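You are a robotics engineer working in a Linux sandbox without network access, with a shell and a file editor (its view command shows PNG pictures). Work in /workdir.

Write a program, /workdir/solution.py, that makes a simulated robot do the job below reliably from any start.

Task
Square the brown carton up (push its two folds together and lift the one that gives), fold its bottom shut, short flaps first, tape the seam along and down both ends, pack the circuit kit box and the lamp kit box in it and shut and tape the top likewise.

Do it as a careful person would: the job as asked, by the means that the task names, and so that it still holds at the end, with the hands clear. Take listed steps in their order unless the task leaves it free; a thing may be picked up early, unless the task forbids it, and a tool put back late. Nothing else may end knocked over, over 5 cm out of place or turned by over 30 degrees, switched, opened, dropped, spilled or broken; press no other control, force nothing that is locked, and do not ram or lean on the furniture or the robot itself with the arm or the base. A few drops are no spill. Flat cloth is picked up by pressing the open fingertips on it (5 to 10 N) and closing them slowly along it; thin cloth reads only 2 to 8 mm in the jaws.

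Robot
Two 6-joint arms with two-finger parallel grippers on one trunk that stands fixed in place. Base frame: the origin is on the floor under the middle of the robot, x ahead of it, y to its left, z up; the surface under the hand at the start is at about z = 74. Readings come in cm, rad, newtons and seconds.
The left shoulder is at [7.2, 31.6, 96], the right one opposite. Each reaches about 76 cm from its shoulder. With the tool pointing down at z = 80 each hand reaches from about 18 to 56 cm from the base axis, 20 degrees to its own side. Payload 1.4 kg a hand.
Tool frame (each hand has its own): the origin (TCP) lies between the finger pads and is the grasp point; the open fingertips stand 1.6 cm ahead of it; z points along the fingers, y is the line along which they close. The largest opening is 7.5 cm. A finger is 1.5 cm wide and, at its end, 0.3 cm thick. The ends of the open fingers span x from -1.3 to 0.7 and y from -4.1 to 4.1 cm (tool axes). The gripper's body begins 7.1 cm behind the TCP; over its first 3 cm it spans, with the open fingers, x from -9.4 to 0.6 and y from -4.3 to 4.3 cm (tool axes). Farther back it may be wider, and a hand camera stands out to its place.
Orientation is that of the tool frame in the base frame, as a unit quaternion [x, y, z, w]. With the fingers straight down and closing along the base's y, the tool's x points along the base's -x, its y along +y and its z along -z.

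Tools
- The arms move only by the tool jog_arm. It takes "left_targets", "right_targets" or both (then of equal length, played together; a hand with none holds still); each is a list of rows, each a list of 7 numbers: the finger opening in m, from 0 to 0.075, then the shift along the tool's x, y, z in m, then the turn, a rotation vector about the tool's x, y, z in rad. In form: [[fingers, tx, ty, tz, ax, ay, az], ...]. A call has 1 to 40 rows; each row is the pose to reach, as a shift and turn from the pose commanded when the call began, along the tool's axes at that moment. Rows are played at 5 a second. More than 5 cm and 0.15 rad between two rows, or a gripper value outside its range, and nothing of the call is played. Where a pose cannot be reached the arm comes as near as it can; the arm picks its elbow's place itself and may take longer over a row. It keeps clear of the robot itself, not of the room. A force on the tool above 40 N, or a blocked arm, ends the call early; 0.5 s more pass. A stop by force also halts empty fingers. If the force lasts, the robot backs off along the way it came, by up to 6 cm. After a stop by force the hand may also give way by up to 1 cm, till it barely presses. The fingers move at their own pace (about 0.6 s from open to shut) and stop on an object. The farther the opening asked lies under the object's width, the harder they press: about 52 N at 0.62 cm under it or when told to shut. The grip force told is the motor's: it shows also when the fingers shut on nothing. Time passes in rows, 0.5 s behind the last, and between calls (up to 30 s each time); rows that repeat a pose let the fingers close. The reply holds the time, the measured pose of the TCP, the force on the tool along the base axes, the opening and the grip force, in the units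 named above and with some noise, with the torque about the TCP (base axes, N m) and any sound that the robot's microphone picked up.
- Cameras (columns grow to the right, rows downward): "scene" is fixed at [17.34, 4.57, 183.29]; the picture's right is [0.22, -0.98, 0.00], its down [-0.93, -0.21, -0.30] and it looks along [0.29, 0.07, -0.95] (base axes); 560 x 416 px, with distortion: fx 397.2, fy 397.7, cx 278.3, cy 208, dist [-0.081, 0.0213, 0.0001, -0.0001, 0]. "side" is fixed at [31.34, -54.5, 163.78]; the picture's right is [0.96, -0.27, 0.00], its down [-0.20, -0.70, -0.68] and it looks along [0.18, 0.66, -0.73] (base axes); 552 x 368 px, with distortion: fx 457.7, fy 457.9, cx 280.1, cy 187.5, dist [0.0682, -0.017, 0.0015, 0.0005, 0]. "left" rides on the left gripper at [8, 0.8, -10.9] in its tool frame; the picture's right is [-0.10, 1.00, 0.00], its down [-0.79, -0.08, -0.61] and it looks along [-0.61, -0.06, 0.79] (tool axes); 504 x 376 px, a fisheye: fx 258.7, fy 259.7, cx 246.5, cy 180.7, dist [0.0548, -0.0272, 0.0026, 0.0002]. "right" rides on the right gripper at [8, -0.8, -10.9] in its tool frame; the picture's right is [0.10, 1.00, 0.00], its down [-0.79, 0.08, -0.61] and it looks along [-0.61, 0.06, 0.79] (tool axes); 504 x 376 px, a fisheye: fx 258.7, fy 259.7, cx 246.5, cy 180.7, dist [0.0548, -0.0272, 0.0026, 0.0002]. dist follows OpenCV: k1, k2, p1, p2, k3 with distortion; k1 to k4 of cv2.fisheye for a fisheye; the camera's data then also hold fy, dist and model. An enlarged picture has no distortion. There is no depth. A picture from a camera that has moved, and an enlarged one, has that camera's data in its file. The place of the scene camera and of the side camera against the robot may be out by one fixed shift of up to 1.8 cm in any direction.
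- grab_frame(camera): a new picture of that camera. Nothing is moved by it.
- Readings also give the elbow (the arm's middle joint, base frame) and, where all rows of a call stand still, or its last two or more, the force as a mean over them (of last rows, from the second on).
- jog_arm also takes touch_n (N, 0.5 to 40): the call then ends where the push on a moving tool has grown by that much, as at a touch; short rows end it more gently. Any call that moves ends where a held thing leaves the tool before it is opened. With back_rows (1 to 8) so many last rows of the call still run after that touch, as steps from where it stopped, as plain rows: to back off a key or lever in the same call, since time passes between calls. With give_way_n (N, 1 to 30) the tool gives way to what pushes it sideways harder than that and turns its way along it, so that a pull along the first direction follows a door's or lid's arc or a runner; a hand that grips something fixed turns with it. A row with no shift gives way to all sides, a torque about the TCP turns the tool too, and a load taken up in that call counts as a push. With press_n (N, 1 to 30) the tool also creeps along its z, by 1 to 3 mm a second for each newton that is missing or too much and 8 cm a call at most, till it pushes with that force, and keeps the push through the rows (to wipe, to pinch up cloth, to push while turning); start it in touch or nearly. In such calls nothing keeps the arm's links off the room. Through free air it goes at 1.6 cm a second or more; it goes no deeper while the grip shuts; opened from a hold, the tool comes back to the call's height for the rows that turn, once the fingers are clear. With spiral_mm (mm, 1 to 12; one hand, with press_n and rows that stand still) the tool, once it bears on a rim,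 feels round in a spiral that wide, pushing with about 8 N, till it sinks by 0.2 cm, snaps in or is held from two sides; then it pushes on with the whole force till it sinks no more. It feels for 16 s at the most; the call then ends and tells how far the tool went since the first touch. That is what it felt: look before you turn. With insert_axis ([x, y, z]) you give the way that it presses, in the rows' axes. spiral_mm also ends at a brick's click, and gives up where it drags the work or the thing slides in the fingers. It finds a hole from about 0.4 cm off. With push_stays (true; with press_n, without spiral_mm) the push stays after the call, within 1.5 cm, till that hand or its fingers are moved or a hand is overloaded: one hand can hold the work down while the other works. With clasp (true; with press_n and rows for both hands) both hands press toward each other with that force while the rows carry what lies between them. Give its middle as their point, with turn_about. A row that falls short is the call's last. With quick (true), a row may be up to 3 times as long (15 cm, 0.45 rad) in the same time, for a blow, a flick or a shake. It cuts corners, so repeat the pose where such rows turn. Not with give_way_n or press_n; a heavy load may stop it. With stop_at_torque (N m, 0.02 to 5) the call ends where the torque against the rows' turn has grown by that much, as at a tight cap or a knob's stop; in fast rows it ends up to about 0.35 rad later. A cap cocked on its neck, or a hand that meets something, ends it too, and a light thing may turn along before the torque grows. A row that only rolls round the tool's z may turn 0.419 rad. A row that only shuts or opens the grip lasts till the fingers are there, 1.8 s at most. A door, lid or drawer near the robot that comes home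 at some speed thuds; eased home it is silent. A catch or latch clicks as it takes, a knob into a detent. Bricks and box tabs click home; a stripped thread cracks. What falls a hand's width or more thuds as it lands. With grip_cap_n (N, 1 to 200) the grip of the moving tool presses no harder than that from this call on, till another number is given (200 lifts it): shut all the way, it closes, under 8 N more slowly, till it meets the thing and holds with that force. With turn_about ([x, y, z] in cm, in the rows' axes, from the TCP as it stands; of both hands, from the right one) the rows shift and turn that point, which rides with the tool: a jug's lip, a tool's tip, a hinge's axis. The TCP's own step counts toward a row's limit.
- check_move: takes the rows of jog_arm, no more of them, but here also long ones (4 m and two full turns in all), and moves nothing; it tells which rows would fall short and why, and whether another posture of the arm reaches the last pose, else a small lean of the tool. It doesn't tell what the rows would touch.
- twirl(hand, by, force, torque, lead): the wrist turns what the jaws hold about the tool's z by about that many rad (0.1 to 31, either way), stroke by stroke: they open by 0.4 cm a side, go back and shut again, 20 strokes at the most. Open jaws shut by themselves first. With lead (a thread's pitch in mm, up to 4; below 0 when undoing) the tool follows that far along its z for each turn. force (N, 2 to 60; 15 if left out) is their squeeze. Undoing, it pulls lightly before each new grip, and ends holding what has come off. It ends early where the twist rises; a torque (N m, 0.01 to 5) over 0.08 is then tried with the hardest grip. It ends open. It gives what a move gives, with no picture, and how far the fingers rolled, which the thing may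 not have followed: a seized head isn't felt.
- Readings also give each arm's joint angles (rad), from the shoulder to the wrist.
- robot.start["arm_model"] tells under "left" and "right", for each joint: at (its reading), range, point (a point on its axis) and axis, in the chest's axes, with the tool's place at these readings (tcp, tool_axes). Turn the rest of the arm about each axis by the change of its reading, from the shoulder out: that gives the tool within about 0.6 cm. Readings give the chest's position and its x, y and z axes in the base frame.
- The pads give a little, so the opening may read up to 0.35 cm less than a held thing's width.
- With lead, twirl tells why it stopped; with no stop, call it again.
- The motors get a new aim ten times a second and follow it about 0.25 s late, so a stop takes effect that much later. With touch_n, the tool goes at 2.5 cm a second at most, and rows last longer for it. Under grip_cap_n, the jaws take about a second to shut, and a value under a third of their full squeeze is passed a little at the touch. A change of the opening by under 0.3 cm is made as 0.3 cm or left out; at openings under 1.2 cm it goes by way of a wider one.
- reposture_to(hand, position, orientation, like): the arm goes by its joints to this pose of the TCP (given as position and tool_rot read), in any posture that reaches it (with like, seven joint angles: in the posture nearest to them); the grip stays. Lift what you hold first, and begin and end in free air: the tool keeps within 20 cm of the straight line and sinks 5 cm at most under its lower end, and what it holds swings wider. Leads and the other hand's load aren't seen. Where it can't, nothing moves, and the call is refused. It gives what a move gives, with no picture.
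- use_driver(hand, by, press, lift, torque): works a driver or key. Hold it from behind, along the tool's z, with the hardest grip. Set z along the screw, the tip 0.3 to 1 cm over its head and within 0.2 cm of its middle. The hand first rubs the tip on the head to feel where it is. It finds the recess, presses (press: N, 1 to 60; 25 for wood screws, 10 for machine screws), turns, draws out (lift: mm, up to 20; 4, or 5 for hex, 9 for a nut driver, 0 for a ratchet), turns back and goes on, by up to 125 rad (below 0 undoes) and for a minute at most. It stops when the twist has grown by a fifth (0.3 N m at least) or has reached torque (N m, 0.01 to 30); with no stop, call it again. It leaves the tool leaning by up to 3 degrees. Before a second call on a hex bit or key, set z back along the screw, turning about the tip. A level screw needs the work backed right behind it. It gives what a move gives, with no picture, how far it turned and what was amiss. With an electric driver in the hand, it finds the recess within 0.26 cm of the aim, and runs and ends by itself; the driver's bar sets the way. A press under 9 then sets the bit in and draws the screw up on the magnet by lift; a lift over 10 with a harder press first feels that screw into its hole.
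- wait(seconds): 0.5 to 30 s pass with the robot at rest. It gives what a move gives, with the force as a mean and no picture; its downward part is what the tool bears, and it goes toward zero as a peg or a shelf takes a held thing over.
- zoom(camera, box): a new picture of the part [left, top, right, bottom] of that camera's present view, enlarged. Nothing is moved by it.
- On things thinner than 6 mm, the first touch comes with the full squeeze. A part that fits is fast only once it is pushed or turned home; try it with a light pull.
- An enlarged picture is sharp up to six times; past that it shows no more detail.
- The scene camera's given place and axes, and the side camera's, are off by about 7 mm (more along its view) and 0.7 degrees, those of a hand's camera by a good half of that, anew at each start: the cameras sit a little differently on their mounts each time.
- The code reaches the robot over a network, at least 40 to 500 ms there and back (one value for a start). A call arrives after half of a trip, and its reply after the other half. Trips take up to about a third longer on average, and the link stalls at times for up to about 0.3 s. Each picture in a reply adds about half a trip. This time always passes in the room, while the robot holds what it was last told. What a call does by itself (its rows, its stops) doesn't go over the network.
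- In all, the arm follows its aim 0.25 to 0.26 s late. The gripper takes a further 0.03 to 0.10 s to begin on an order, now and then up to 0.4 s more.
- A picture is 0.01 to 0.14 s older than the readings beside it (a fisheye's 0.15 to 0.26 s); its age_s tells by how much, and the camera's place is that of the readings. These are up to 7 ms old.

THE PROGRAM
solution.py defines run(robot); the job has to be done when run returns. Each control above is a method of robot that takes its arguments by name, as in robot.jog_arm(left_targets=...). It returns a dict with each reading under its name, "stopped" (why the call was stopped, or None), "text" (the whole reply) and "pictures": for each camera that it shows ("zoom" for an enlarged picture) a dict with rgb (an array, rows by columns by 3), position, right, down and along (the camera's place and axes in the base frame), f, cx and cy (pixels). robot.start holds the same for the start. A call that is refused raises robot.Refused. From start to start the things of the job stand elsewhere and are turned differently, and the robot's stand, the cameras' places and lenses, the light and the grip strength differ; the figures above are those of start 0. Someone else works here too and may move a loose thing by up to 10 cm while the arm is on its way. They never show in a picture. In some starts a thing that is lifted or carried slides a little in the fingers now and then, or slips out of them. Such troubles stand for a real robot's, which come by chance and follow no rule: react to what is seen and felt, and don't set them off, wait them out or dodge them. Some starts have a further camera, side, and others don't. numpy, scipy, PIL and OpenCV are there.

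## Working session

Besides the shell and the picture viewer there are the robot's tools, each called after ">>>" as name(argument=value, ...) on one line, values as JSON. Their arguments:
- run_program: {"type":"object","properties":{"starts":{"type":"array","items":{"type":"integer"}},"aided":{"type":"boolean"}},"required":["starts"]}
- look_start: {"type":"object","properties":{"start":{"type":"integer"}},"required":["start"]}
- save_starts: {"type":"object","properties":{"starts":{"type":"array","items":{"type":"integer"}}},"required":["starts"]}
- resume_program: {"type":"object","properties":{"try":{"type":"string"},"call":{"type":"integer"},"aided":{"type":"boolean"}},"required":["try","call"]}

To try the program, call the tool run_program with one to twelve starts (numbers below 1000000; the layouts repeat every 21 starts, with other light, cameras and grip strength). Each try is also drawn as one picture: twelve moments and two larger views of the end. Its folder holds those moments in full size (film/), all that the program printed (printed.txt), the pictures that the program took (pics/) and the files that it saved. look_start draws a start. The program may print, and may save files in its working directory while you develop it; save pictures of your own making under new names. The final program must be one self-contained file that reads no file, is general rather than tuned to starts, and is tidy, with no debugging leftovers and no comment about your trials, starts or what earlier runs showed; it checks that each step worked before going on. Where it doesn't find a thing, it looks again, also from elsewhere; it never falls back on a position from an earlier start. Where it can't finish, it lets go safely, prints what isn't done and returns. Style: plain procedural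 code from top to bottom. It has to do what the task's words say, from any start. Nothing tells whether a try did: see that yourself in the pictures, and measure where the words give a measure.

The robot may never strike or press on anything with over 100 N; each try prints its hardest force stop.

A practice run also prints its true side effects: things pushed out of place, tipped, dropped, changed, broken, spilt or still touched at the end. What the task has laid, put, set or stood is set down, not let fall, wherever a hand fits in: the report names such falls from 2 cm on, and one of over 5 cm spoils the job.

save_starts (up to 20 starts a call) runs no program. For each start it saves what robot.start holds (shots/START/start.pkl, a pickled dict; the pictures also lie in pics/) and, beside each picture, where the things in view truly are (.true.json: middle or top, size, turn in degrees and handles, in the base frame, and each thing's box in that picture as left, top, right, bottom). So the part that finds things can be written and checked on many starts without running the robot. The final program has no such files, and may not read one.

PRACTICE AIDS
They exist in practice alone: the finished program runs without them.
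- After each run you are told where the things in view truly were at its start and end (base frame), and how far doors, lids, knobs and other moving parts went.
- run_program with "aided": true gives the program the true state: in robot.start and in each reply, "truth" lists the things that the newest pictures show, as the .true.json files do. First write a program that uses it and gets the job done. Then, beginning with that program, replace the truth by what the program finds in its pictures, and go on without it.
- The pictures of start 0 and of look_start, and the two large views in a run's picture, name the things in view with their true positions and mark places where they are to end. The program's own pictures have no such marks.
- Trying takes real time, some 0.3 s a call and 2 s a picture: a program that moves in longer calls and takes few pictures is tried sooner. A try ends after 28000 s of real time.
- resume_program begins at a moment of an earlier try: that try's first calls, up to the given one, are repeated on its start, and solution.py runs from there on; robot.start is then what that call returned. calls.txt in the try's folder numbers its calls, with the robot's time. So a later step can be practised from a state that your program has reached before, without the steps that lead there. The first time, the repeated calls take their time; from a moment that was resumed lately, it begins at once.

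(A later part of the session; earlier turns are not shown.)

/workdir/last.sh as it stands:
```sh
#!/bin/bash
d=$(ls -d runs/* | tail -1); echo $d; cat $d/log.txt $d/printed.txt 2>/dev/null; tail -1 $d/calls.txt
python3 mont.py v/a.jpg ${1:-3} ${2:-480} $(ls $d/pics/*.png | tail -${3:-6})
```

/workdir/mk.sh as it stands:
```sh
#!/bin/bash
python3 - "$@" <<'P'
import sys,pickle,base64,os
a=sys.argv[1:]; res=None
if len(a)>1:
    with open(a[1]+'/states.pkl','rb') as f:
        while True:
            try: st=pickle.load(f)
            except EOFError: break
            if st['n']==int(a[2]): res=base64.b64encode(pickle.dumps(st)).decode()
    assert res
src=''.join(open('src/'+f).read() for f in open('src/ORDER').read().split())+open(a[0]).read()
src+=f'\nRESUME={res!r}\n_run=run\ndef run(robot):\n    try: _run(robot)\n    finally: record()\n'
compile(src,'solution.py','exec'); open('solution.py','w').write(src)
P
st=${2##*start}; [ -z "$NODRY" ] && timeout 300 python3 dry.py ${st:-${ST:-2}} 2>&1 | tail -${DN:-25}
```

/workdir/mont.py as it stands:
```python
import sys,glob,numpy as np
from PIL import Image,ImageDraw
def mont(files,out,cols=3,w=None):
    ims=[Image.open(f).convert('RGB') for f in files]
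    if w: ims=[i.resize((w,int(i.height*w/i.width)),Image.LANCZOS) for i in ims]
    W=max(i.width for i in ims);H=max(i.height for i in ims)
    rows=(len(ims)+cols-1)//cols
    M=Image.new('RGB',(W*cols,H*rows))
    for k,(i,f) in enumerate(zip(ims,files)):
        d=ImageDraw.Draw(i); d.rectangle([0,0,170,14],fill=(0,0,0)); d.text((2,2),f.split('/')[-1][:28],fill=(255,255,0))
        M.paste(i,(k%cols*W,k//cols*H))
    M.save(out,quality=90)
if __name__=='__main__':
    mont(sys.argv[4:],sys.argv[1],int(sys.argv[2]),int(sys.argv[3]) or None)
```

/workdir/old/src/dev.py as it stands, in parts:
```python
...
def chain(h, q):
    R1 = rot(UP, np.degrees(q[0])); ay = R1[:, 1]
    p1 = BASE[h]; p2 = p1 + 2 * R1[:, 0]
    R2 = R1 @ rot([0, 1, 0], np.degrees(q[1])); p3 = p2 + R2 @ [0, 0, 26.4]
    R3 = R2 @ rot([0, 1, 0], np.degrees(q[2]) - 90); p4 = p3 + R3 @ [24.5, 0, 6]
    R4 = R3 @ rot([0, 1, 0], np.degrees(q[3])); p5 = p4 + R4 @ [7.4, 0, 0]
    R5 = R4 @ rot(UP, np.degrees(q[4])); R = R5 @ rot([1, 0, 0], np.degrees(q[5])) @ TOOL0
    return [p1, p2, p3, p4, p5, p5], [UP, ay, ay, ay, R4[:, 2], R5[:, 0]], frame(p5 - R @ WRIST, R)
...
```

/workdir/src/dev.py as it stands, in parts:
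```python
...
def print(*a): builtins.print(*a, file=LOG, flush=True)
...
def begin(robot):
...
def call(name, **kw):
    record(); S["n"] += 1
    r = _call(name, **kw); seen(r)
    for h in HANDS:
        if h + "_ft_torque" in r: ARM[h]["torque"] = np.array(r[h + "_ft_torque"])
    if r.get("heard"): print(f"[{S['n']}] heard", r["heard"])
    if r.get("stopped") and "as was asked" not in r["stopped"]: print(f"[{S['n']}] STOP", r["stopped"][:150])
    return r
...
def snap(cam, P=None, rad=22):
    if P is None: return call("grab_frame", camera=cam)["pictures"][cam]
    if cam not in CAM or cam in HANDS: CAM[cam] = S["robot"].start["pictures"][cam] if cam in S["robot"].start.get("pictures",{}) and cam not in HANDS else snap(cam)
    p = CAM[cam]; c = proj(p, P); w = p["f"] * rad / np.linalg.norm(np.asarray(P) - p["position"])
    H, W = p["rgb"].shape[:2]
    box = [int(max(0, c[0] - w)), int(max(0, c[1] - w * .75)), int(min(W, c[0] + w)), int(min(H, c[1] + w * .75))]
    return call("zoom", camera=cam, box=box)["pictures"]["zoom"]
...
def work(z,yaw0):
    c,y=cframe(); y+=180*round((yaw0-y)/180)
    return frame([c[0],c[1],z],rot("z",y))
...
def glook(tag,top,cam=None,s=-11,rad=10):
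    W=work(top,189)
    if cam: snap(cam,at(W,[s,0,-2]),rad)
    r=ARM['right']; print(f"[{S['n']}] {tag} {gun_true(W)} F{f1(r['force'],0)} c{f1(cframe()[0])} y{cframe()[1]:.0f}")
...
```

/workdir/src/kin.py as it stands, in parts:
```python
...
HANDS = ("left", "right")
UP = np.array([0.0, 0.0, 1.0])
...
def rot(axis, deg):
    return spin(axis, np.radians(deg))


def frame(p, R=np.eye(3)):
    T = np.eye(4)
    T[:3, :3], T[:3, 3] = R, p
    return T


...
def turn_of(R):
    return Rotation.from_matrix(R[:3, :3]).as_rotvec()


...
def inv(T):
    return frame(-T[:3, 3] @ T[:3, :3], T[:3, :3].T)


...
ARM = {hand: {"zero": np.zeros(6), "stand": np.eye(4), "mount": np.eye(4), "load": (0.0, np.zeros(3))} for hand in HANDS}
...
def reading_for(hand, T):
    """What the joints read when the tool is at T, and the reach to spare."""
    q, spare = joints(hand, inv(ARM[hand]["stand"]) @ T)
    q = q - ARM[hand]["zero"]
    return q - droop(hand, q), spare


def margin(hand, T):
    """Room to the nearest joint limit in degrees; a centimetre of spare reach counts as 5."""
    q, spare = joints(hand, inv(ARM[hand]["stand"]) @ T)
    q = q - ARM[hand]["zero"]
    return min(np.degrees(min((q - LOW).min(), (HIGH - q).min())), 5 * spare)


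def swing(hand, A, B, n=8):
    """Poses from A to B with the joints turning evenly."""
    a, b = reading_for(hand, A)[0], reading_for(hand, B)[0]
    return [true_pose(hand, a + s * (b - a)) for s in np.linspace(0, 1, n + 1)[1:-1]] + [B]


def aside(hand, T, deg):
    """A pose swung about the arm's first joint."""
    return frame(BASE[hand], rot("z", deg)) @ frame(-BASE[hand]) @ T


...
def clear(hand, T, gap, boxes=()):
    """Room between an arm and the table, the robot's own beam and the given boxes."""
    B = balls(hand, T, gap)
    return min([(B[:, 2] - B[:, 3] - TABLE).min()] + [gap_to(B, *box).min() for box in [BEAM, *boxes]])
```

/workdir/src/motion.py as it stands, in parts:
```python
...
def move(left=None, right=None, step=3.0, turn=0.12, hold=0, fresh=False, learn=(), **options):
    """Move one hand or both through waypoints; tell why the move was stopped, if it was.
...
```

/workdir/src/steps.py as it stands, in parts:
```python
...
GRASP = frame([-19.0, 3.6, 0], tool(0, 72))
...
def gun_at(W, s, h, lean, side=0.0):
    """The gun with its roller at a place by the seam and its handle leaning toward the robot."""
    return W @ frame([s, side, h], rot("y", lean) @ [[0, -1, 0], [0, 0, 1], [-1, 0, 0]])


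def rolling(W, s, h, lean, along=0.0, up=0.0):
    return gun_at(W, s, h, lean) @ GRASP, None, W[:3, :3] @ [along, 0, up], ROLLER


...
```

View /workdir/v/a.jpg

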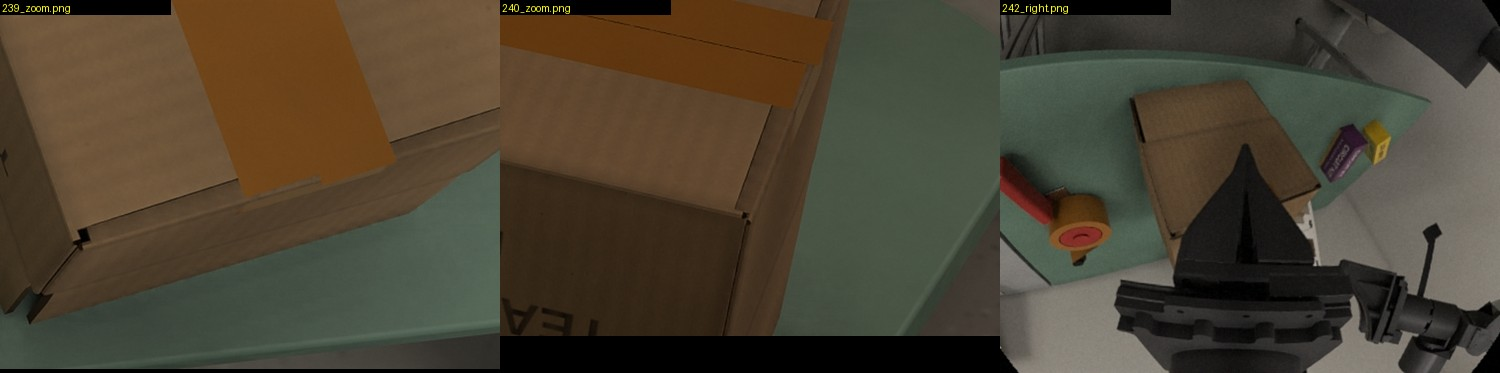

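```bash
cd /workdir && cat e35.py; cat runs/050_start2/log.txt; ls runs/050_start2/pics | tail; python3 mont.py v/a.jpg 3 500 $(ls runs/050_start2/pics/*.png | tail -6)
```

```text
def run(robot):
    begin(robot); W=work(91.9,189); V=W@frame([-.3,1.0,.85]); n=W[:3,:3]
    def look(tag,cam=None):
        glook(tag,91.9,cam,11); g=gtrue(work(91.9,189)); print('     blade',f1(at(g,[-1.2,2.5,0])),'corner',f1(at(inv(g),[11.2,0,0])))
    move(right=[gway(V,13,-.8,54,0,2),gway(V,12,-.8,54,-9,1)],step=.4,hold=1); look('wall')
    move(right=gway(V,12,-3.6,54,-9,-2),step=.3,hold=1); look('down','scene')
    for l in (46,40,34,28,22):
        move(right=gway(V,12+max(0,42-l)*.03,-3.8,l,-10,-1),step=.4,turn=.04,hold=1); look('tilt')
    move(right=gway(V,12.6,-5.3,24,-10,-4),step=.3,hold=1); look('pull')
    move(right=[gway(V,15,-4,30),gway(V,15,0,48)],step=.5,hold=1); look('away','scene')
[164] wall roller true 12.2,-0.4,-0.8 l55 read 11.8,0.8,-0.2 l54 F-3,-1,-2 c43.7,-9.9,86.6 y-168
     blade 11.8,-0.4,1.9 corner 0.4,1.3,0.4
[166] down roller true 12.4,-0.1,-3.9 l54 read 11.9,1.0,-3.1 l54 F-1,-2,-0 c44.0,-10.1,86.6 y-168
     blade 12.1,-0.2,-1.2 corner -1.1,4.0,0.2
[167] tilt roller true 12.6,-0.3,-4.1 l47 read 12.1,0.6,-3.2 l47 F-5,-0,-7 c44.0,-10.1,86.6 y-168
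     blade 11.8,-0.3,-1.5 corner -1.8,4.0,0.3
[168] heard snap
[168] tilt roller true 12.8,-0.4,-4.0 l42 read 12.0,0.6,-3.0 l41 F-7,0,-7 c44.1,-9.9,86.6 y-168
     blade 11.7,-0.4,-1.5 corner -2.0,3.8,0.4
[169] tilt roller true 13.0,-0.4,-4.1 l35 read 12.1,0.5,-2.9 l36 F-7,-0,-6 c44.1,-9.9,86.6 y-168
     blade 11.7,-0.4,-1.7 corner -2.3,3.9,0.4
[170] tilt roller true 13.1,-0.5,-4.2 l30 read 12.2,0.5,-2.9 l30 F-7,0,-7 c44.1,-9.9,86.6 y-168
     blade 11.6,-0.5,-1.9 corner -2.6,3.7,0.5
[171] tilt roller true 13.4,-0.7,-4.1 l24 read 12.3,0.4,-2.9 l24 F-8,0,-7 c44.1,-9.9,86.6 y-168
     blade 11.6,-0.7,-2.0 corner -2.9,3.7,0.7
[172] pull roller true 14.1,-0.6,-5.8 l25 read 13.1,0.5,-4.5 l24 F-2,-2,5 c44.1,-9.9,86.6 y-168
     blade 12.3,-0.6,-3.7 corner -4.1,5.1,0.6
!! [172] right margin 5.2 clear 14.5 [-14. -42. 137.  83.  67.  39.]
[174] away roller true 16.1,0.2,-1.2 l47 read 15.5,1.3,-0.2 l46 F1,1,-2 c44.2,-9.9,86.6 y-168
     blade 15.3,0.2,1.5 corner 2.8,4.2,-0.2
215_zoom.json
215_zoom.png
224_zoom.json
224_zoom.png
```

View /workdir/v/a.jpg

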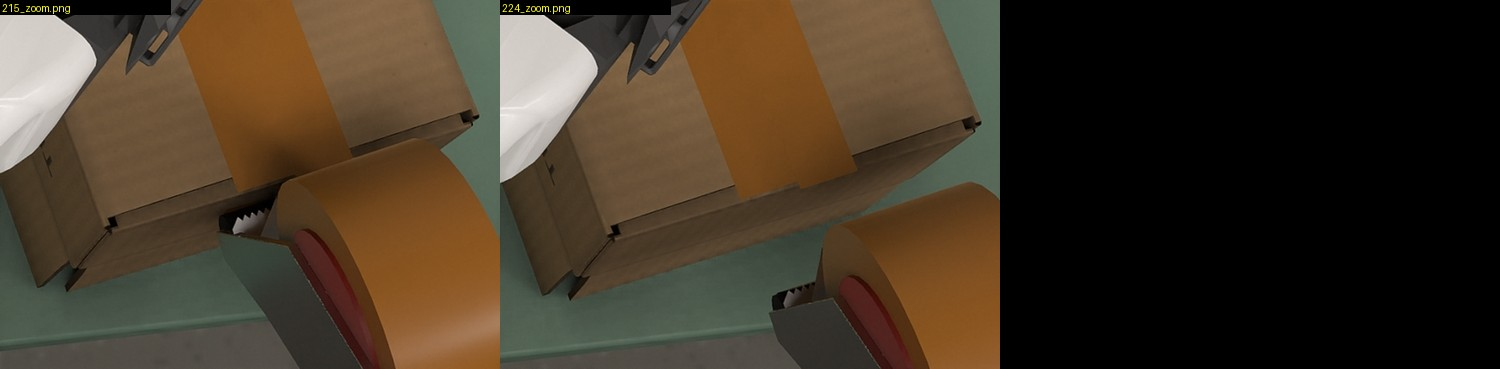

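```bash
cd /workdir && for r in 044 045 046 047 051; do echo == $r; grep -v '^ ' runs/${r}_start2/log.txt | cut -c1-130 | head -14; ls runs/${r}_start2/pics/*.png | xargs -n1 basename | tr '\n' ' '; done; python3 mont.py v/a.jpg 3 500 $(ls runs/044_start2/pics/*.png | tail -3) $(ls runs/045_start2/pics/*.png | tail -3)
```

```text
== 044
!! [150] right margin -0.3 clear 20.2 [ 7. 57. 20. 88. 55. 82.]
!! [151] right margin -0.3 clear 20.2 [ 7. 57. 20. 88. 55. 82.]
!! [152] right margin -0.3 clear 20.2 [ 7. 57. 20. 88. 55. 82.]
!! [153] right margin 1.7 clear 20.3 [ 7. 54. 27. 85. 55. 82.]
[154] in L 35.8,-10.7,93.8 e-0.1,-0.3,-0.0/1 F-0,1,8 g4.8 R 53.8,-8.3,107.4 e0.0,-0.1,-0.9/2 F1,1,-7 g2.2 
!! [154] right margin 5.2 clear 21.6 [ 7. 49. 37. 81. 55. 82.]
[155] in L 35.8,-10.7,93.8 e-0.1,-0.3,-0.0/1 F0,1,8 g4.8 R 53.3,-8.5,107.7 e0.1,-0.2,-0.7/2 F13,1,-1 g2.2 
[156] in L 35.8,-10.7,93.8 e-0.1,-0.3,-0.0/1 F-1,1,7 g4.8 R 52.8,-8.5,107.7 e0.3,-0.1,-0.7/4 F13,1,-1 g2.2 
[157] on wall L 35.8,-10.7,93.8 e-0.1,-0.3,-0.0/1 F-1,1,7 g4.8 R 52.8,-8.5,107.7 e0.3,-0.1,-0.7/4 F13,1,-1 g2.2 
[159] up L 35.8,-10.7,93.8 e-0.1,-0.3,-0.0/1 F-1,-0,7 g4.8 R 47.2,-9.6,109.7 e-0.5,-0.3,-1.4/2 F10,-0,-2 g2.2 
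[161] top L 35.6,-10.7,93.7 e-0.2,-0.3,-0.1/1 F-3,0,8 g4.8 R 42.0,-10.4,110.0 e-0.2,-0.2,-1.1/7 F12,1,-2 g2.2 
!! [161] hands 1.2
[163] top L 35.6,-10.5,93.5 e-0.2,-0.1,-0.3/1 F-2,5,5 g4.8 R 38.8,-10.6,110.2 e1.5,0.4,-0.9/4 F4,-1,-0 g2.2 
202_zoom.png 204_zoom.png 206_zoom.png 209_zoom.png 210_zoom.png == 045
!! [163] hands 1.3
!! [164] hands 2.8
[165] left off L 31.6,3.2,101.1 e0.4,0.2,0.3/2 F1,-3,1 g4.8 R 41.1,-10.5,110.4 e2.6,0.7,-0.2/0 F-4,0,3 g2.2 
[167] top L 35.7,11.3,102.8 e0.3,0.4,0.0/1 F2,0,-2 g4.8 R 34.4,-11.9,109.8 e3.2,0.7,-0.2/1 F3,1,4 g2.2 
[168] top L 35.7,11.3,102.8 e0.3,0.4,0.0/1 F1,-1,-1 g4.8 R 28.5,-13.2,109.7 e3.2,0.6,-0.3/1 F3,0,5 g2.2 
[169] top L 35.7,11.3,102.9 e0.3,0.4,0.0/1 F1,-1,-1 g4.8 R 24.6,-14.1,109.7 e3.2,0.5,-0.3/1 F2,0,5 g2.2 
[172] held L 44.8,-7.5,93.1 e-0.2,0.4,0.2/1 F-4,2,15 g2.9 R 24.6,-14.1,109.7 e3.2,0.5,-0.3/1 F1,0,4 g2.2 
[173] corner L 44.8,-7.5,93.1 e-0.2,0.3,0.2/1 F-5,2,16 g2.9 R 20.4,-14.8,107.4 e3.0,0.5,0.0/5 F0,-2,1 g2.2 
[175] down L 44.8,-7.5,93.1 e-0.1,0.3,0.2/1 F-5,2,14 g2.9 R 20.2,-14.7,104.5 e2.8,0.6,1.7/12 F-2,0,6 g2.2 
[177] tilt L 44.8,-7.5,93.1 e-0.1,0.3,0.2/1 F-4,3,14 g2.9 R 23.2,-13.9,106.6 e2.8,0.8,2.3/16 F-2,0,7 g2.2 
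[179] tilt L 44.8,-7.6,93.1 e-0.1,0.3,0.2/1 F-5,3,14 g2.9 R 26.2,-13.2,108.6 e3.2,1.0,2.7/17 F-2,-1,11 g2.2 
[181] tilt L 44.7,-7.7,93.1 e-0.3,0.1,0.2/4 F3,8,15 g2.9 R 27.9,-12.4,110.7 e2.0,1.2,3.7/16 F-11,-10,16 g2.2 
210_zoom.png 220_zoom.png 224_zoom.png 226_zoom.png 228_zoom.png 230_zoom.png == 046
!! [161] hands 3.8
[163] left off L 31.5,3.5,101.0 e0.3,0.5,0.2/2 F1,-5,2 g4.8 R 41.0,-10.9,108.3 e0.3,-0.2,-2.3/9 F1,-2,-2 g2.2 
[165] top L 35.7,11.3,102.8 e0.2,0.4,-0.0/1 F-0,-1,-2 g4.8 R 32.5,-12.8,108.2 e1.3,-0.2,-1.9/7 F9,0,1 g2.2 
[166] top L 35.7,11.3,102.9 e0.2,0.4,0.0/1 F1,-1,-1 g4.8 R 28.2,-14.0,109.7 e2.8,-0.3,-0.3/9 F9,4,4 g2.2 
[167] top L 35.7,11.3,102.9 e0.2,0.4,0.1/1 F1,-1,-1 g4.8 R 24.8,-14.6,110.7 e3.4,-0.1,0.7/14 F14,3,12 g2.2 
[173] held L 30.8,-10.0,93.4 e0.3,0.1,0.4/1 F-1,15,20 g3.1 R 23.4,-15.3,107.5 e2.0,-0.8,-2.5/10 F4,-12,3 g2.2 
!! [173] right margin -63.5 clear 11.0 [ 125.  -47.  137.   59.  -63. -181.]
[175] corner L 30.6,-12.6,93.8 e0.1,-2.5,0.8/7 F1,4,7 g3.1 R 15.6,-11.0,107.6 e12.7,-7.1,0.2/16 F1,-2,-4 g2.2 
!! [175] right margin -29.9 clear 8.6 [ 136.  -21.  131.   75.  -70. -148.]
[177] down L 30.6,-12.7,93.8 e0.1,-2.6,0.7/6 F1,4,6 g3.1 R 15.2,-11.3,106.5 e12.3,-7.3,3.7/15 F2,-3,3 g2.2 
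!! [177] right margin -44.5 clear 8.8 [ 129.  -37.  144.   54.  -62. -162.]
[179] tilt L 31.0,-12.8,93.8 e0.6,-2.6,0.7/7 F3,4,4 g3.0 R 17.8,-11.3,106.5 e12.0,-6.5,2.3/18 F-6,0,-1 g2.2 
!! [179] right margin -54.9 clear 10.4 [ 118.  -50.  145.   49.  -51. -173.]
[181] tilt L 31.6,-12.3,93.7 e1.2,-2.2,0.7/7 F9,2,1 g3.0 R 20.0,-11.2,107.1 e11.5,-5.7,1.2/20 F-12,-2,5 g2.2 
208_zoom.png 222_zoom.png 226_zoom.png 228_zoom.png 230_zoom.png 233_zoom.png == 047
[142] landed L 38.9,-9.9,93.3 e-0.3,-0.2,-0.3/3 F-1,1,9 g4.8 
[148] grip R 49.5,-33.3,76.9 e0.2,-0.1,0.0/0 F-2,0,-0 g2.2 
[149] lifted R 48.9,-33.2,86.2 e-0.4,0.0,-0.7/2 F1,-0,-8 g2.2 
[-0.12  0.28 -0.01]
[150] ready roller true -13.1,0.1,-3.8 l27 read -14.0,0.9,-2.7 l27 F-11,2,-7 c43.5,-9.2,86.6 y-170 []
[151] wall roller true -13.1,0.1,-3.8 l27 read -13.7,0.7,-2.7 l26 F-1,2,-7 c43.5,-9.2,86.7 y-170 []
[152] up roller true -12.6,0.7,-0.7 l27 read -13.3,0.9,0.5 l26 F6,-0,-0 c43.3,-9.2,86.6 y-169 []
[154] over roller true -7.7,-0.2,1.2 l28 read -8.3,0.3,2.2 l27 F8,-1,1 c43.3,-9.2,86.6 y-169 []
[155] press roller true -7.9,-0.6,1.1 l29 read -8.4,0.3,1.8 l27 F0,-1,8 c43.3,-9.2,86.6 y-169 ['heard: rip']
[155]  L 38.9,-9.8,93.2 e-0.2,-0.1,-0.4/3 F-1,1,8 g4.8 
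[157] left off roller true -7.8,-0.6,1.1 l29 read -8.4,0.3,1.8 l27 F-4,0,3 c43.3,-9.2,86.6 y-169 []
[158] top roller true -1.3,0.1,1.1 l42 read -1.4,0.9,1.7 l41 F4,0,5 c43.3,-9.2,86.6 y-169 ['heard: rip, rip, rip']
[159] top roller true 7.4,0.3,1.1 l49 read 7.4,1.1,1.7 l46 F1,1,5 c43.3,-9.2,86.6 y-169 ['heard: rip, rip, rip']
[162] held roller true 7.6,-0.2,1.1 l49 read 7.5,0.3,1.7 l47 F1,-1,5 c43.5,-9.8,86.6 y-169 []
199_zoom.png 212_zoom.png 214_zoom.png 216_zoom.png 218_zoom.png 220_zoom.png == 051
[150] held L 38.9,-9.6,93.2 e-0.3,0.1,-0.5/2 F1,-4,8 g4.8 R 49.0,-33.2,86.4 e-0.3,0.0,-0.5/2 F2,-1,-6 g2.2 
[153] ready roller true -13.3,0.3,-4.2 l26 read -14.1,1.1,-3.0 l25 F12,0,-1 c43.5,-9.2,86.6 y-170
[154] wall roller true -13.1,0.6,-4.1 l25 read -13.4,1.0,-3.0 l24 F14,1,-2 c42.6,-9.4,86.6 y-169
[155] up roller true -12.6,0.8,-0.8 l24 read -13.2,0.9,0.4 l23 F3,-0,-7 c41.7,-9.6,86.6 y-169
[156] over roller true -8.7,-0.1,1.1 l27 read -9.3,0.5,2.2 l26 F8,0,2 c41.7,-9.6,86.6 y-169
[157] heard rip
[157] press roller true -8.5,-0.1,1.1 l28 read -9.1,0.5,2.0 l26 F0,-0,3 c41.7,-9.6,86.6 y-169
[160] heard rip, rip, rip
[160] top roller true -1.6,-0.3,1.1 l42 read -1.9,0.5,1.8 l40 F3,-0,5 c41.7,-9.6,86.6 y-169
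[161] heard rip, rip
[161] top roller true 6.4,-0.2,1.1 l48 read 6.3,0.5,1.7 l47 F2,1,4 c41.7,-9.6,86.6 y-169
[165] held roller true 6.5,-0.8,1.1 l48 read 6.4,-0.2,1.6 l46 F1,-0,4 c41.8,-10.2,86.6 y-169
[166] heard rip, rip
[166] corner roller true 10.3,-1.6,1.0 l61 read 10.2,-0.7,1.3 l59 F1,-1,2 c41.9,-10.2,86.6 y-169
231_zoom.png 
```

View /workdir/v/a.jpg

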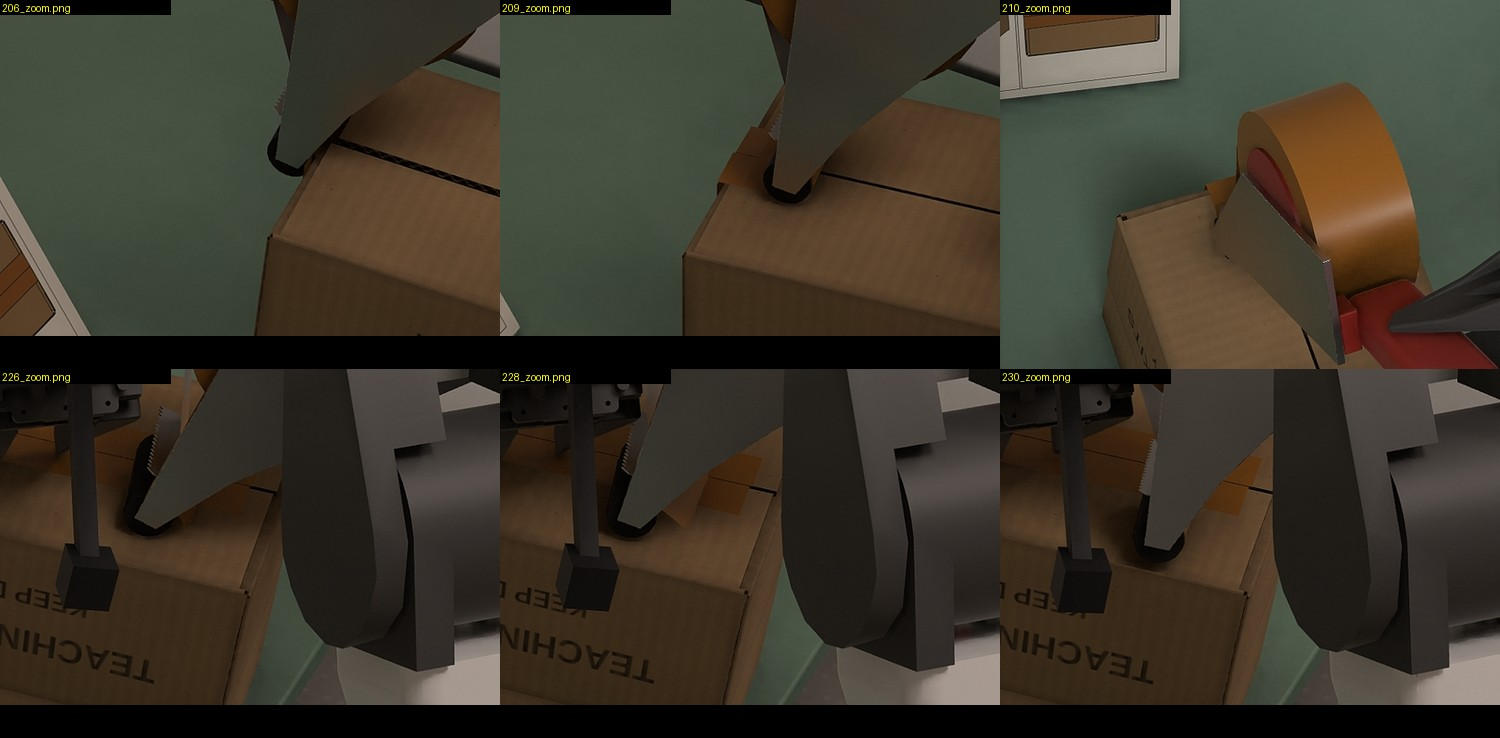

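```bash
cd /workdir && cat > e38.py <<'E'
def run(robot):
    begin(robot); W=work(91.9,189); V = W @ frame([-0.3, 0.8, 0.7]); top=91.9
    snap('scene',[76.5,13.9,87.3],24); snap('scene',[72,2,80],11)
    def go(s,h,l,fs,fh,tag):
        move(right=rolling(V,s,h,l,fs,fh),step=.4,turn=.05,hold=1,learn=HANDS); glook(tag,top)
    go(11,1.2,62,0,-5,'edge')
    go(11.8,.9,64,-3,-4,'c1')
    go(12.2,0,65,-6,-1,'c2')
    for h in (-1.5,-3,-4.5,-6,-7):
        go(12.2,h,65,-8,0,'down')
    move(right=[rolling(V,15,-6.5,62),rolling(V,16,-6.5,56)],step=.5,hold=1); glook('off',top,'scene',11)
    for l in (46,40):
        go(12.3,-6.5,l,-8,0,'tilt')
    T = gun_at(V, 12, 4, 46) @ GRASP
    move(right=[rolling(V, 14, -5, 42), rolling(V, 13.5, 2, 46), T], step=1, fresh=True)
    move(right=swing("right", T, aside("right", T, -25), 3)); glook('off',top,'scene',11)
E
./mk.sh e38.py runs/052_start2 168
```

```text
!! [170] right margin 6.8 clear 11.8 [ -7. -26. 144.  72.  81.  16.]
!! [171] right margin 6.6 clear 10.7 [ -9. -25. 146.  79.  81.   5.]
!! [172] right margin 6.6 clear 9.5 [ -9. -25. 147.  79.  81.   2.]
!! [173] right margin 6.6 clear 8.2 [-10. -23. 149.  80.  81.  -2.]
!! [174] right margin 6.6 clear 6.9 [-10. -21. 152.  75.  81.  -2.]
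!! [175] right margin 6.6 clear 5.4 [-10. -18. 154.  70.  81.  -2.]
!! [176] right margin 6.6 clear 4.0 [-10. -15. 156.  65.  81.  -3.]
!! [177] right margin 6.6 clear 3.0 [-10. -12. 159.  59.  81.  -3.]
!! [178] right margin 6.9 clear 2.9 [-10. -10. 159.  59.  81.  -5.]
!! [182] right margin 3.8 clear 9.8 [ -5. -23. 132.  84.  77.  29.]
!! [183] right margin 2.3 clear 17.8 [-26. -21. 126.  85.  77.  32.]
dry ok, calls to 185
```

>>> resume_program(try="runs/052_start2", call=168, aided=true)

```text
start 2: the program ran to its end; ended at 363 s after 17 calls; force stops 0; side effects: carton front bottom is still touched; tape gun is still touched; picture: runs/054_start2/film.png
truly, at the start (base frame, cm): brown carton middle [48.0, 4.7, 74.2], turned -104.0 degrees; circuit kit box middle [49.1, 32.3, 77.2], turned 18.0 degrees; brown carton inside top [43.6, 5.8, 81.8], turned -104.0 degrees; lamp kit box middle [45.8, 46.6, 77.2], turned -130.0 degrees; red tape gun middle [54.0, -29.7, 76.9], turned 16.0 degrees; brown carton right bottom flap middle [35.2, -11.1, 74.4], turned to -0.0 degrees (shut 90.0, open 0.0); brown carton right wall middle [43.4, -13.2, 74.4], turned to 2.0 degrees (shut 90.0, open 0.0); brown carton back bottom flap middle [35.7, -7.6, 75.1], turned to 0.0 degrees (shut 90.0, open 0.0); brown carton back wall middle [44.3, -9.8, 75.1], turned to 178.0 degrees (shut 90.0, open 0.0); brown carton back top flap middle [52.9, -12.0, 75.1], turned to 0.0 degrees (shut 90.0, open 0.0); scrap tray middle [56.5, -63.0, 75.5], turned -90.0 degrees
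truly, at the end (base frame, cm): brown carton middle [44.4, -1.6, 86.6], turned -168.0 degrees; circuit kit box middle [49.1, 32.3, 77.2], turned 18.0 degrees; brown carton inside top [46.0, -9.1, 91.1], turned -168.0 degrees; lamp kit box middle [45.8, 46.6, 77.2], turned -130.0 degrees; brown carton front bottom flap middle [45.2, -5.3, 91.7], turned to 90.3 degrees (shut 90.0, open 0.0); brown carton back bottom flap middle [46.5, -12.9, 91.7], turned to 90.0 degrees (shut 90.0, open 0.0); brown carton left bottom flap middle [53.0, -7.5, 91.3], turned to 90.0 degrees (shut 90.0, open 0.0); red tape gun middle [30.0, -17.2, 111.8], turned 4.0 degrees; brown carton right bottom flap middle [38.6, -10.8, 91.3], turned to 90.0 degrees (shut 90.0, open 0.0); brown carton back wall middle [47.3, -16.7, 86.6], turned to 91.3 degrees (shut 90.0, open 0.0); brown carton left wall middle [56.8, -6.8, 86.6], turned to 88.7 degrees (shut 90.0, open 0.0); brown carton right wall middle [34.9, -11.5, 86.6], turned to 88.7 degrees (shut 90.0, open 0.0); brown carton front top flap middle [44.4, -1.5, 77.8], turned to -0.4 degrees (shut 90.0, open 0.0); brown carton back top flap middle [47.3, -16.6, 77.8], turned to 0.8 degrees (shut 90.0, open 0.0); brown carton right top flap middle [34.9, -11.5, 78.1], turned to 0.0 degrees (shut 90.0, open 0.0); carton leaflet middle [76.5, 13.9, 87.3], turned -89.0 degrees
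truly, parts that move: brown carton right bottom flap turns from 90 (shut) to 0 (open) degrees: -0 at the start, -0 to 90 on the way, 90 at the end; brown carton right wall turns from 90 (shut) to 0 (open) degrees: 2 at the start, 2 to 88.7 on the way, 88.7 at the end; brown carton back bottom flap turns from 90 (shut) to 0 (open) degrees: 0 at the start, 0 to 90.3 on the way, 90 at the end; brown carton back wall turns from 90 (shut) to 0 (open) degrees: 178 at the start, 91.3 to 178 on the way, 91.3 at the end; brown carton back top flap turns from 90 (shut) to 0 (open) degrees: 0 at the start, 0 to 4.2 on the way, 0.8 at the end; brown carton front bottom flap turns from 90 (shut) to 0 (open) degrees: 89 at the start, 89 to 90.3 on the way, 90.3 at the end; brown carton left bottom flap turns from 90 (shut) to 0 (open) degrees: 89.7 at the start, 89.7 to 90 on the way, 90 at the end; brown carton right top flap turns from 90 (shut) to 0 (open) degrees: 0 at the start, 0 to 0 on the way, 0 at the end
```

```bash
cd /workdir && ./last.sh 2 750 4 2>&1 | grep -v '^ *File\|^    [a-zW~]\|^ *$'
```

```text
runs/054_start2
!! [170] right margin 6.8 clear 11.8 [ -7. -26. 144.  72.  81.  16.]
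[171] edge roller true 11.0,0.1,1.1 l62 read 11.1,0.8,1.5 l60 F-0,-1,1 c43.6,-9.7,86.6 y-170
!! [171] right margin 6.6 clear 10.7 [ -9. -25. 146.  79.  81.   5.]
[172] c1 roller true 11.8,0.1,0.5 l64 read 11.8,1.0,0.8 l62 F-1,0,-0 c43.6,-9.7,86.6 y-170
!! [172] right margin 6.6 clear 9.5 [ -9. -24. 147.  79.  81.   2.]
[173] c2 roller true 11.9,-0.4,0.4 l66 read 11.7,0.8,0.8 l66 F-3,2,0 c44.0,-9.7,86.6 y-169
!! [173] right margin 6.6 clear 8.2 [-10. -23. 149.  79.  81.  -2.]
[174] down roller true 11.9,-0.2,0.4 l68 read 11.6,0.8,0.8 l68 F-9,2,-2 c44.6,-9.5,86.6 y-169
!! [174] right margin 6.6 clear 6.9 [-10. -21. 151.  75.  81.  -2.]
[175] down roller true 11.8,-0.3,0.6 l70 read 11.9,0.5,0.7 l69 F-9,-1,3 c45.1,-9.2,86.6 y-169
!! [175] right margin 6.6 clear 5.4 [-10. -19. 154.  70.  81.  -2.]
[176] down roller true 11.8,-0.3,0.6 l70 read 11.8,0.5,0.7 l69 F-8,-1,5 c45.1,-9.2,86.6 y-169
!! [176] right margin 6.6 clear 4.0 [-10. -16. 156.  65.  81.  -3.]
[177] down roller true 11.8,-0.3,0.6 l70 read 11.8,0.5,0.7 l69 F-9,-1,4 c45.1,-9.2,86.6 y-169
!! [177] right margin 6.6 clear 3.0 [-10. -12. 158.  60.  81.  -3.]
[178] down roller true 11.8,-0.3,0.6 l70 read 11.8,0.5,0.7 l69 F-9,-0,3 c45.1,-9.2,86.6 y-169
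!! [178] right margin 6.9 clear 2.9 [-10. -10. 159.  59.  81.  -5.]
[180] off roller true 11.8,-0.3,0.6 l70 read 11.8,0.5,0.7 l69 F-9,0,4 c45.1,-9.2,86.6 y-169
[181] heard snap
[181] tilt roller true 7.6,3.9,2.2 l68 read 7.6,3.7,2.6 l67 F-5,2,-5 c45.8,-9.2,86.6 y-168
[182] tilt roller true 4.2,3.0,10.9 l74 read 4.0,4.0,11.3 l73 F-2,0,-7 c45.8,-9.2,86.6 y-168
!! [182] right margin 3.8 clear 9.8 [ -5. -23. 132.  84.  77.  29.]
!! [183] right margin 2.3 clear 17.8 [-26. -21. 126.  85.  77.  32.]
[185] off roller true 4.5,6.5,11.7 l77 read 4.7,7.9,11.8 l75 F6,3,-6 c45.8,-9.2,86.6 y-168
185 362.5 s zoom
```

View /workdir/v/a.jpg

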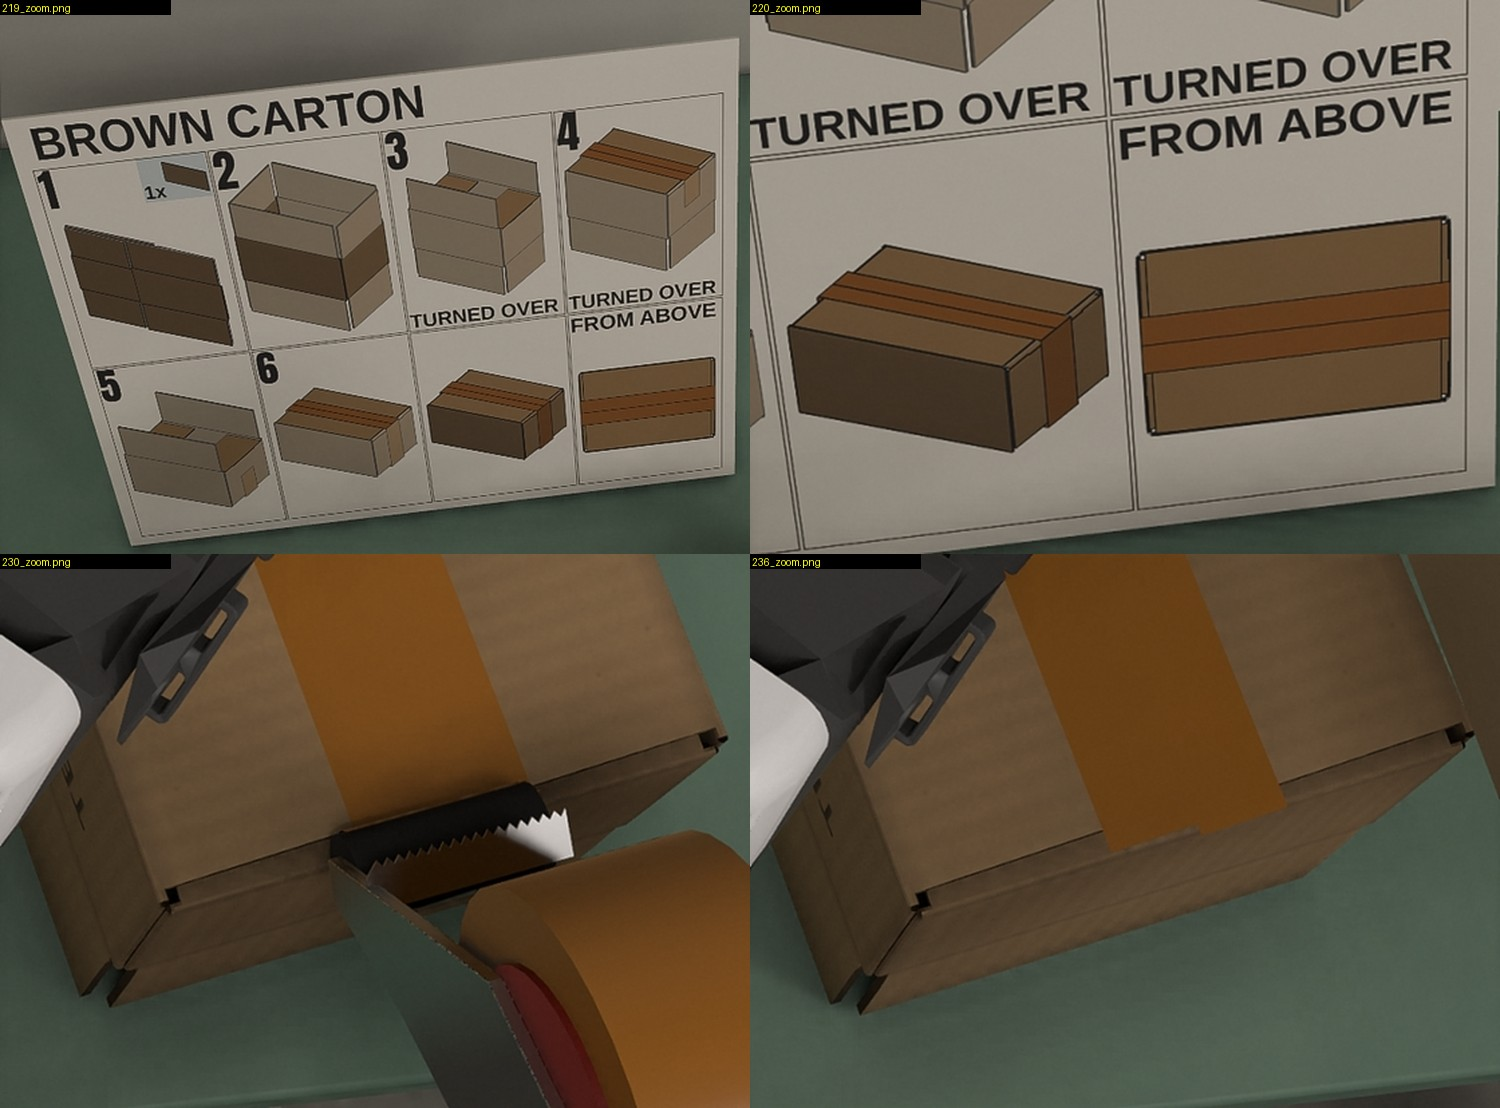

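```bash
cd /workdir && cat > e38.py <<'E'
def run(robot):
    begin(robot); W=work(91.9,189); V = W @ frame([-0.3, 0.8, 0.7]); top=91.9
    def go(s,h,l,fs,fh,tag,**k):
        move(right=rolling(V,s,h,l,fs,fh),step=.4,turn=.05,hold=1,**k); glook(tag,top)
    move(left=(ARM['left']['aim'],None,-22*UP),hold=1)
    go(12.2,-1,56,-10,0,'press')
    go(12.2,-1,56,-14,0,'press')
    for h in (-2,-3,-4,-5,-6,-7):
        go(12.2,h,56,-14,-2,'down')
    move(right=[rolling(V,15,-6.5,56),rolling(V,16,-6.5,54)],step=.5,hold=1); glook('off',top,'scene',11)
    go(12.3,-6.5,52,-8,0,'back')
    for l in (46,40):
        go(12.3,-6.5,l,-8,0,'tilt')
    T = gun_at(V, 12, 4, 46) @ GRASP
    move(right=[rolling(V, 14, -5, 42), rolling(V, 13.5, 2, 46), T], step=1, fresh=True)
    move(right=swing("right", T, aside("right", T, -25), 3)); glook('off',top,'scene',11)
E
./mk.sh e38.py runs/052_start2 171
```

```text
!! [185] right margin 3.9 clear 9.9 [ -5. -23. 132.  84.  77.  29.]
!! [186] right margin 2.4 clear 17.8 [-26. -21. 125.  85.  77.  32.]
dry ok, calls to 188
```

>>> resume_program(try="runs/052_start2", call=171, aided=true)

```text
start 2: the program ran to its end; ended at 367 s after 17 calls; force stops 0; side effects: carton back bottom is still touched; carton front bottom is still touched; tape gun is still touched; picture: runs/055_start2/film.png
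truly, at the start (base frame, cm): brown carton middle [48.0, 4.7, 74.2], turned -104.0 degrees; circuit kit box middle [49.1, 32.3, 77.2], turned 18.0 degrees; brown carton inside top [43.6, 5.8, 81.8], turned -104.0 degrees; lamp kit box middle [45.8, 46.6, 77.2], turned -130.0 degrees; red tape gun middle [54.0, -29.7, 76.9], turned 16.0 degrees; brown carton right bottom flap middle [35.2, -11.1, 74.4], turned to -0.0 degrees (shut 90.0, open 0.0); brown carton right wall middle [43.4, -13.2, 74.4], turned to 2.0 degrees (shut 90.0, open 0.0); brown carton back bottom flap middle [35.7, -7.6, 75.1], turned to 0.0 degrees (shut 90.0, open 0.0); brown carton back wall middle [44.3, -9.8, 75.1], turned to 178.0 degrees (shut 90.0, open 0.0); brown carton back top flap middle [52.9, -12.0, 75.1], turned to 0.0 degrees (shut 90.0, open 0.0); scrap tray middle [56.5, -63.0, 75.5], turned -90.0 degrees
truly, at the end (base frame, cm): brown carton middle [46.1, -1.5, 86.6], turned -169.0 degrees; circuit kit box middle [49.1, 32.3, 77.2], turned 18.0 degrees; brown carton inside top [47.6, -9.1, 91.1], turned -169.0 degrees; lamp kit box middle [45.8, 46.6, 77.2], turned -130.0 degrees; brown carton front bottom flap middle [46.8, -5.3, 91.7], turned to 90.3 degrees (shut 90.0, open 0.0); brown carton back bottom flap middle [48.0, -12.9, 91.7], turned to 89.9 degrees (shut 90.0, open 0.0); brown carton right bottom flap middle [40.2, -10.6, 91.3], turned to 90.0 degrees (shut 90.0, open 0.0); brown carton left bottom flap middle [54.6, -7.6, 91.3], turned to 90.0 degrees (shut 90.0, open 0.0); red tape gun middle [31.6, -23.2, 111.4], turned -13.0 degrees; brown carton back wall middle [48.7, -16.7, 86.6], turned to 91.5 degrees (shut 90.0, open 0.0); brown carton right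 wall middle [36.4, -11.3, 86.6], turned to 88.5 degrees (shut 90.0, open 0.0); brown carton front top flap middle [46.1, -1.5, 77.8], turned to -0.6 degrees (shut 90.0, open 0.0); brown carton back top flap middle [48.7, -16.6, 77.8], turned to 1.1 degrees (shut 90.0, open 0.0); brown carton right top flap middle [36.4, -11.2, 78.1], turned to 0.0 degrees (shut 90.0, open 0.0); carton leaflet middle [76.5, 13.9, 87.3], turned -89.0 degrees
truly, parts that move: brown carton right bottom flap turns from 90 (shut) to 0 (open) degrees: -0 at the start, -0 to 90 on the way, 90 at the end; brown carton right wall turns from 90 (shut) to 0 (open) degrees: 2 at the start, 2 to 88.5 on the way, 88.5 at the end; brown carton back bottom flap turns from 90 (shut) to 0 (open) degrees: 0 at the start, 0 to 90.1 on the way, 89.9 at the end; brown carton back wall turns from 90 (shut) to 0 (open) degrees: 178 at the start, 91.5 to 178 on the way, 91.5 at the end; brown carton back top flap turns from 90 (shut) to 0 (open) degrees: 0 at the start, 0 to 5.4 on the way, 1.1 at the end; brown carton front bottom flap turns from 90 (shut) to 0 (open) degrees: 90.3 at the start, 90.3 to 90.3 on the way, 90.3 at the end; brown carton left bottom flap turns from 90 (shut) to 0 (open) degrees: 90 at the start, 90 to 90 on the way, 90 at the end; brown carton front top flap turns from 90 (shut) to 0 (open) degrees: -3 at the start, -4.2 to -0.6 on the way, -0.6 at the end
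```

```bash
cd /workdir && ./last.sh 2 600 2 2>&1 | grep -v '^ *File\|^    [a-zW~]\|^ *$\|^!!'
```

```text
runs/055_start2
[173] heard rip
[173] press roller true 12.3,-0.3,-1.3 l55 read 11.5,0.7,-0.4 l56 F-9,2,-5 c43.8,-9.8,86.6 y-169
[174] press roller true 11.9,-0.4,-0.9 l57 read 11.1,1.0,-0.1 l58 F-11,1,-5 c44.1,-9.8,86.6 y-169
[175] down roller true 12.0,-0.3,-1.5 l57 read 11.2,0.9,-0.7 l58 F-8,1,-1 c44.1,-9.8,86.6 y-169
[176] heard rip
[176] down roller true 12.0,-0.4,-2.3 l58 read 11.2,0.7,-1.6 l58 F-9,-2,-0 c44.1,-9.8,86.6 y-168
[177] down roller true 12.0,-0.6,-3.7 l57 read 11.2,0.7,-2.9 l58 F-10,2,-7 c44.1,-9.8,86.6 y-168
[178] heard rip
[178] down roller true 12.0,-0.7,-4.3 l58 read 11.3,0.7,-3.6 l58 F-9,-0,0 c44.1,-9.8,86.6 y-168
[179] down roller true 12.1,-0.7,-5.2 l57 read 11.3,0.6,-4.4 l58 F-7,0,-0 c44.1,-9.8,86.6 y-168
[180] down roller true 12.1,-0.7,-5.2 l57 read 11.2,0.6,-4.3 l58 F-7,1,0 c44.1,-9.8,86.6 y-168
[182] off roller true 12.0,-0.2,-4.7 l60 read 11.5,0.9,-3.9 l60 F0,6,-4 c44.6,-9.8,86.6 y-168
[183] back roller true 12.6,0.0,-4.7 l54 read 10.8,0.9,-2.7 l59 F-5,-4,-4 c47.4,-9.1,86.6 y-169
[184] heard rip
[184] tilt roller true 12.5,-0.2,-3.9 l50 read 10.6,0.4,-1.9 l55 F-12,2,-6 c47.4,-9.1,86.6 y-169
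[185] tilt roller true 12.5,-0.6,-3.5 l46 read 10.5,0.4,-1.7 l51 F-8,-2,-7 c47.4,-9.1,86.6 y-169
[186] heard snap
[188] off roller true 10.0,16.1,6.8 l53 read 9.6,14.9,8.0 l54 F1,-2,-2 c47.4,-9.1,86.6 y-169
188 366.5 s zoom
```

View /workdir/v/a.jpg

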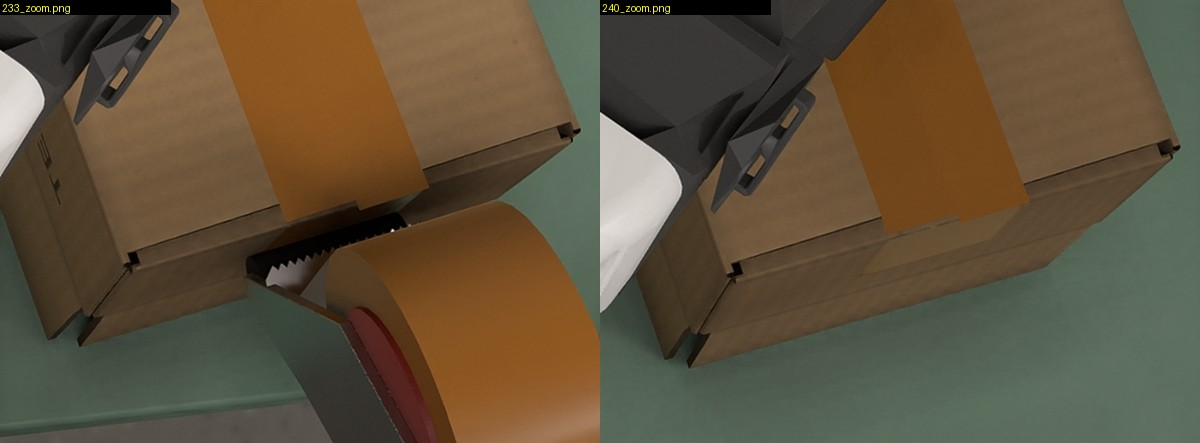

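```bash
cd /workdir && cat >> src/dev.py <<'E'
def check(hand,Ts,gap=0):
    rows=[[gap/100,*(D[:3,3]/100).tolist(),*turn_of(D).tolist()] for D in (inv(ARM[hand]['sent'])@chain(hand,reading_for(hand,T)[0])[2] for T in Ts)]
    return call('check_move',**{hand+'_targets':rows})['text']
E
cat > e38.py <<'E'
def run(robot):
    begin(robot)
    for c,top in (((43.5,-9),91.9),((43.5,-9),85),((47,-9),85),((50,-9),85),((44,-4),85)):
        V=frame([*c,top],rot("z",189))
        Ts=[gun_at(V,s,h,l)@GRASP for s,h,l in ((12,0,56),(12,-2,56),(12,-4,56),(12,-6,56),(12,-7,56),(13,-7,56),(14,-7,56),(15,-7,56),(15,-7,62))]
        print(c,top,[round(margin('right',T)) for T in Ts],[round(clear('right',T,2),1) for T in Ts]); print(check('right',Ts)[:900])
E
./mk.sh e38.py runs/052_start2 171
```

```text
!! row too long 173 right 9.3 0.13
!! row too long 174 right 9.5 0.13
!! row too long 175 right 10.6 0.13
!! row too long 176 right 11.3 0.13
dry ok, calls to 176
```

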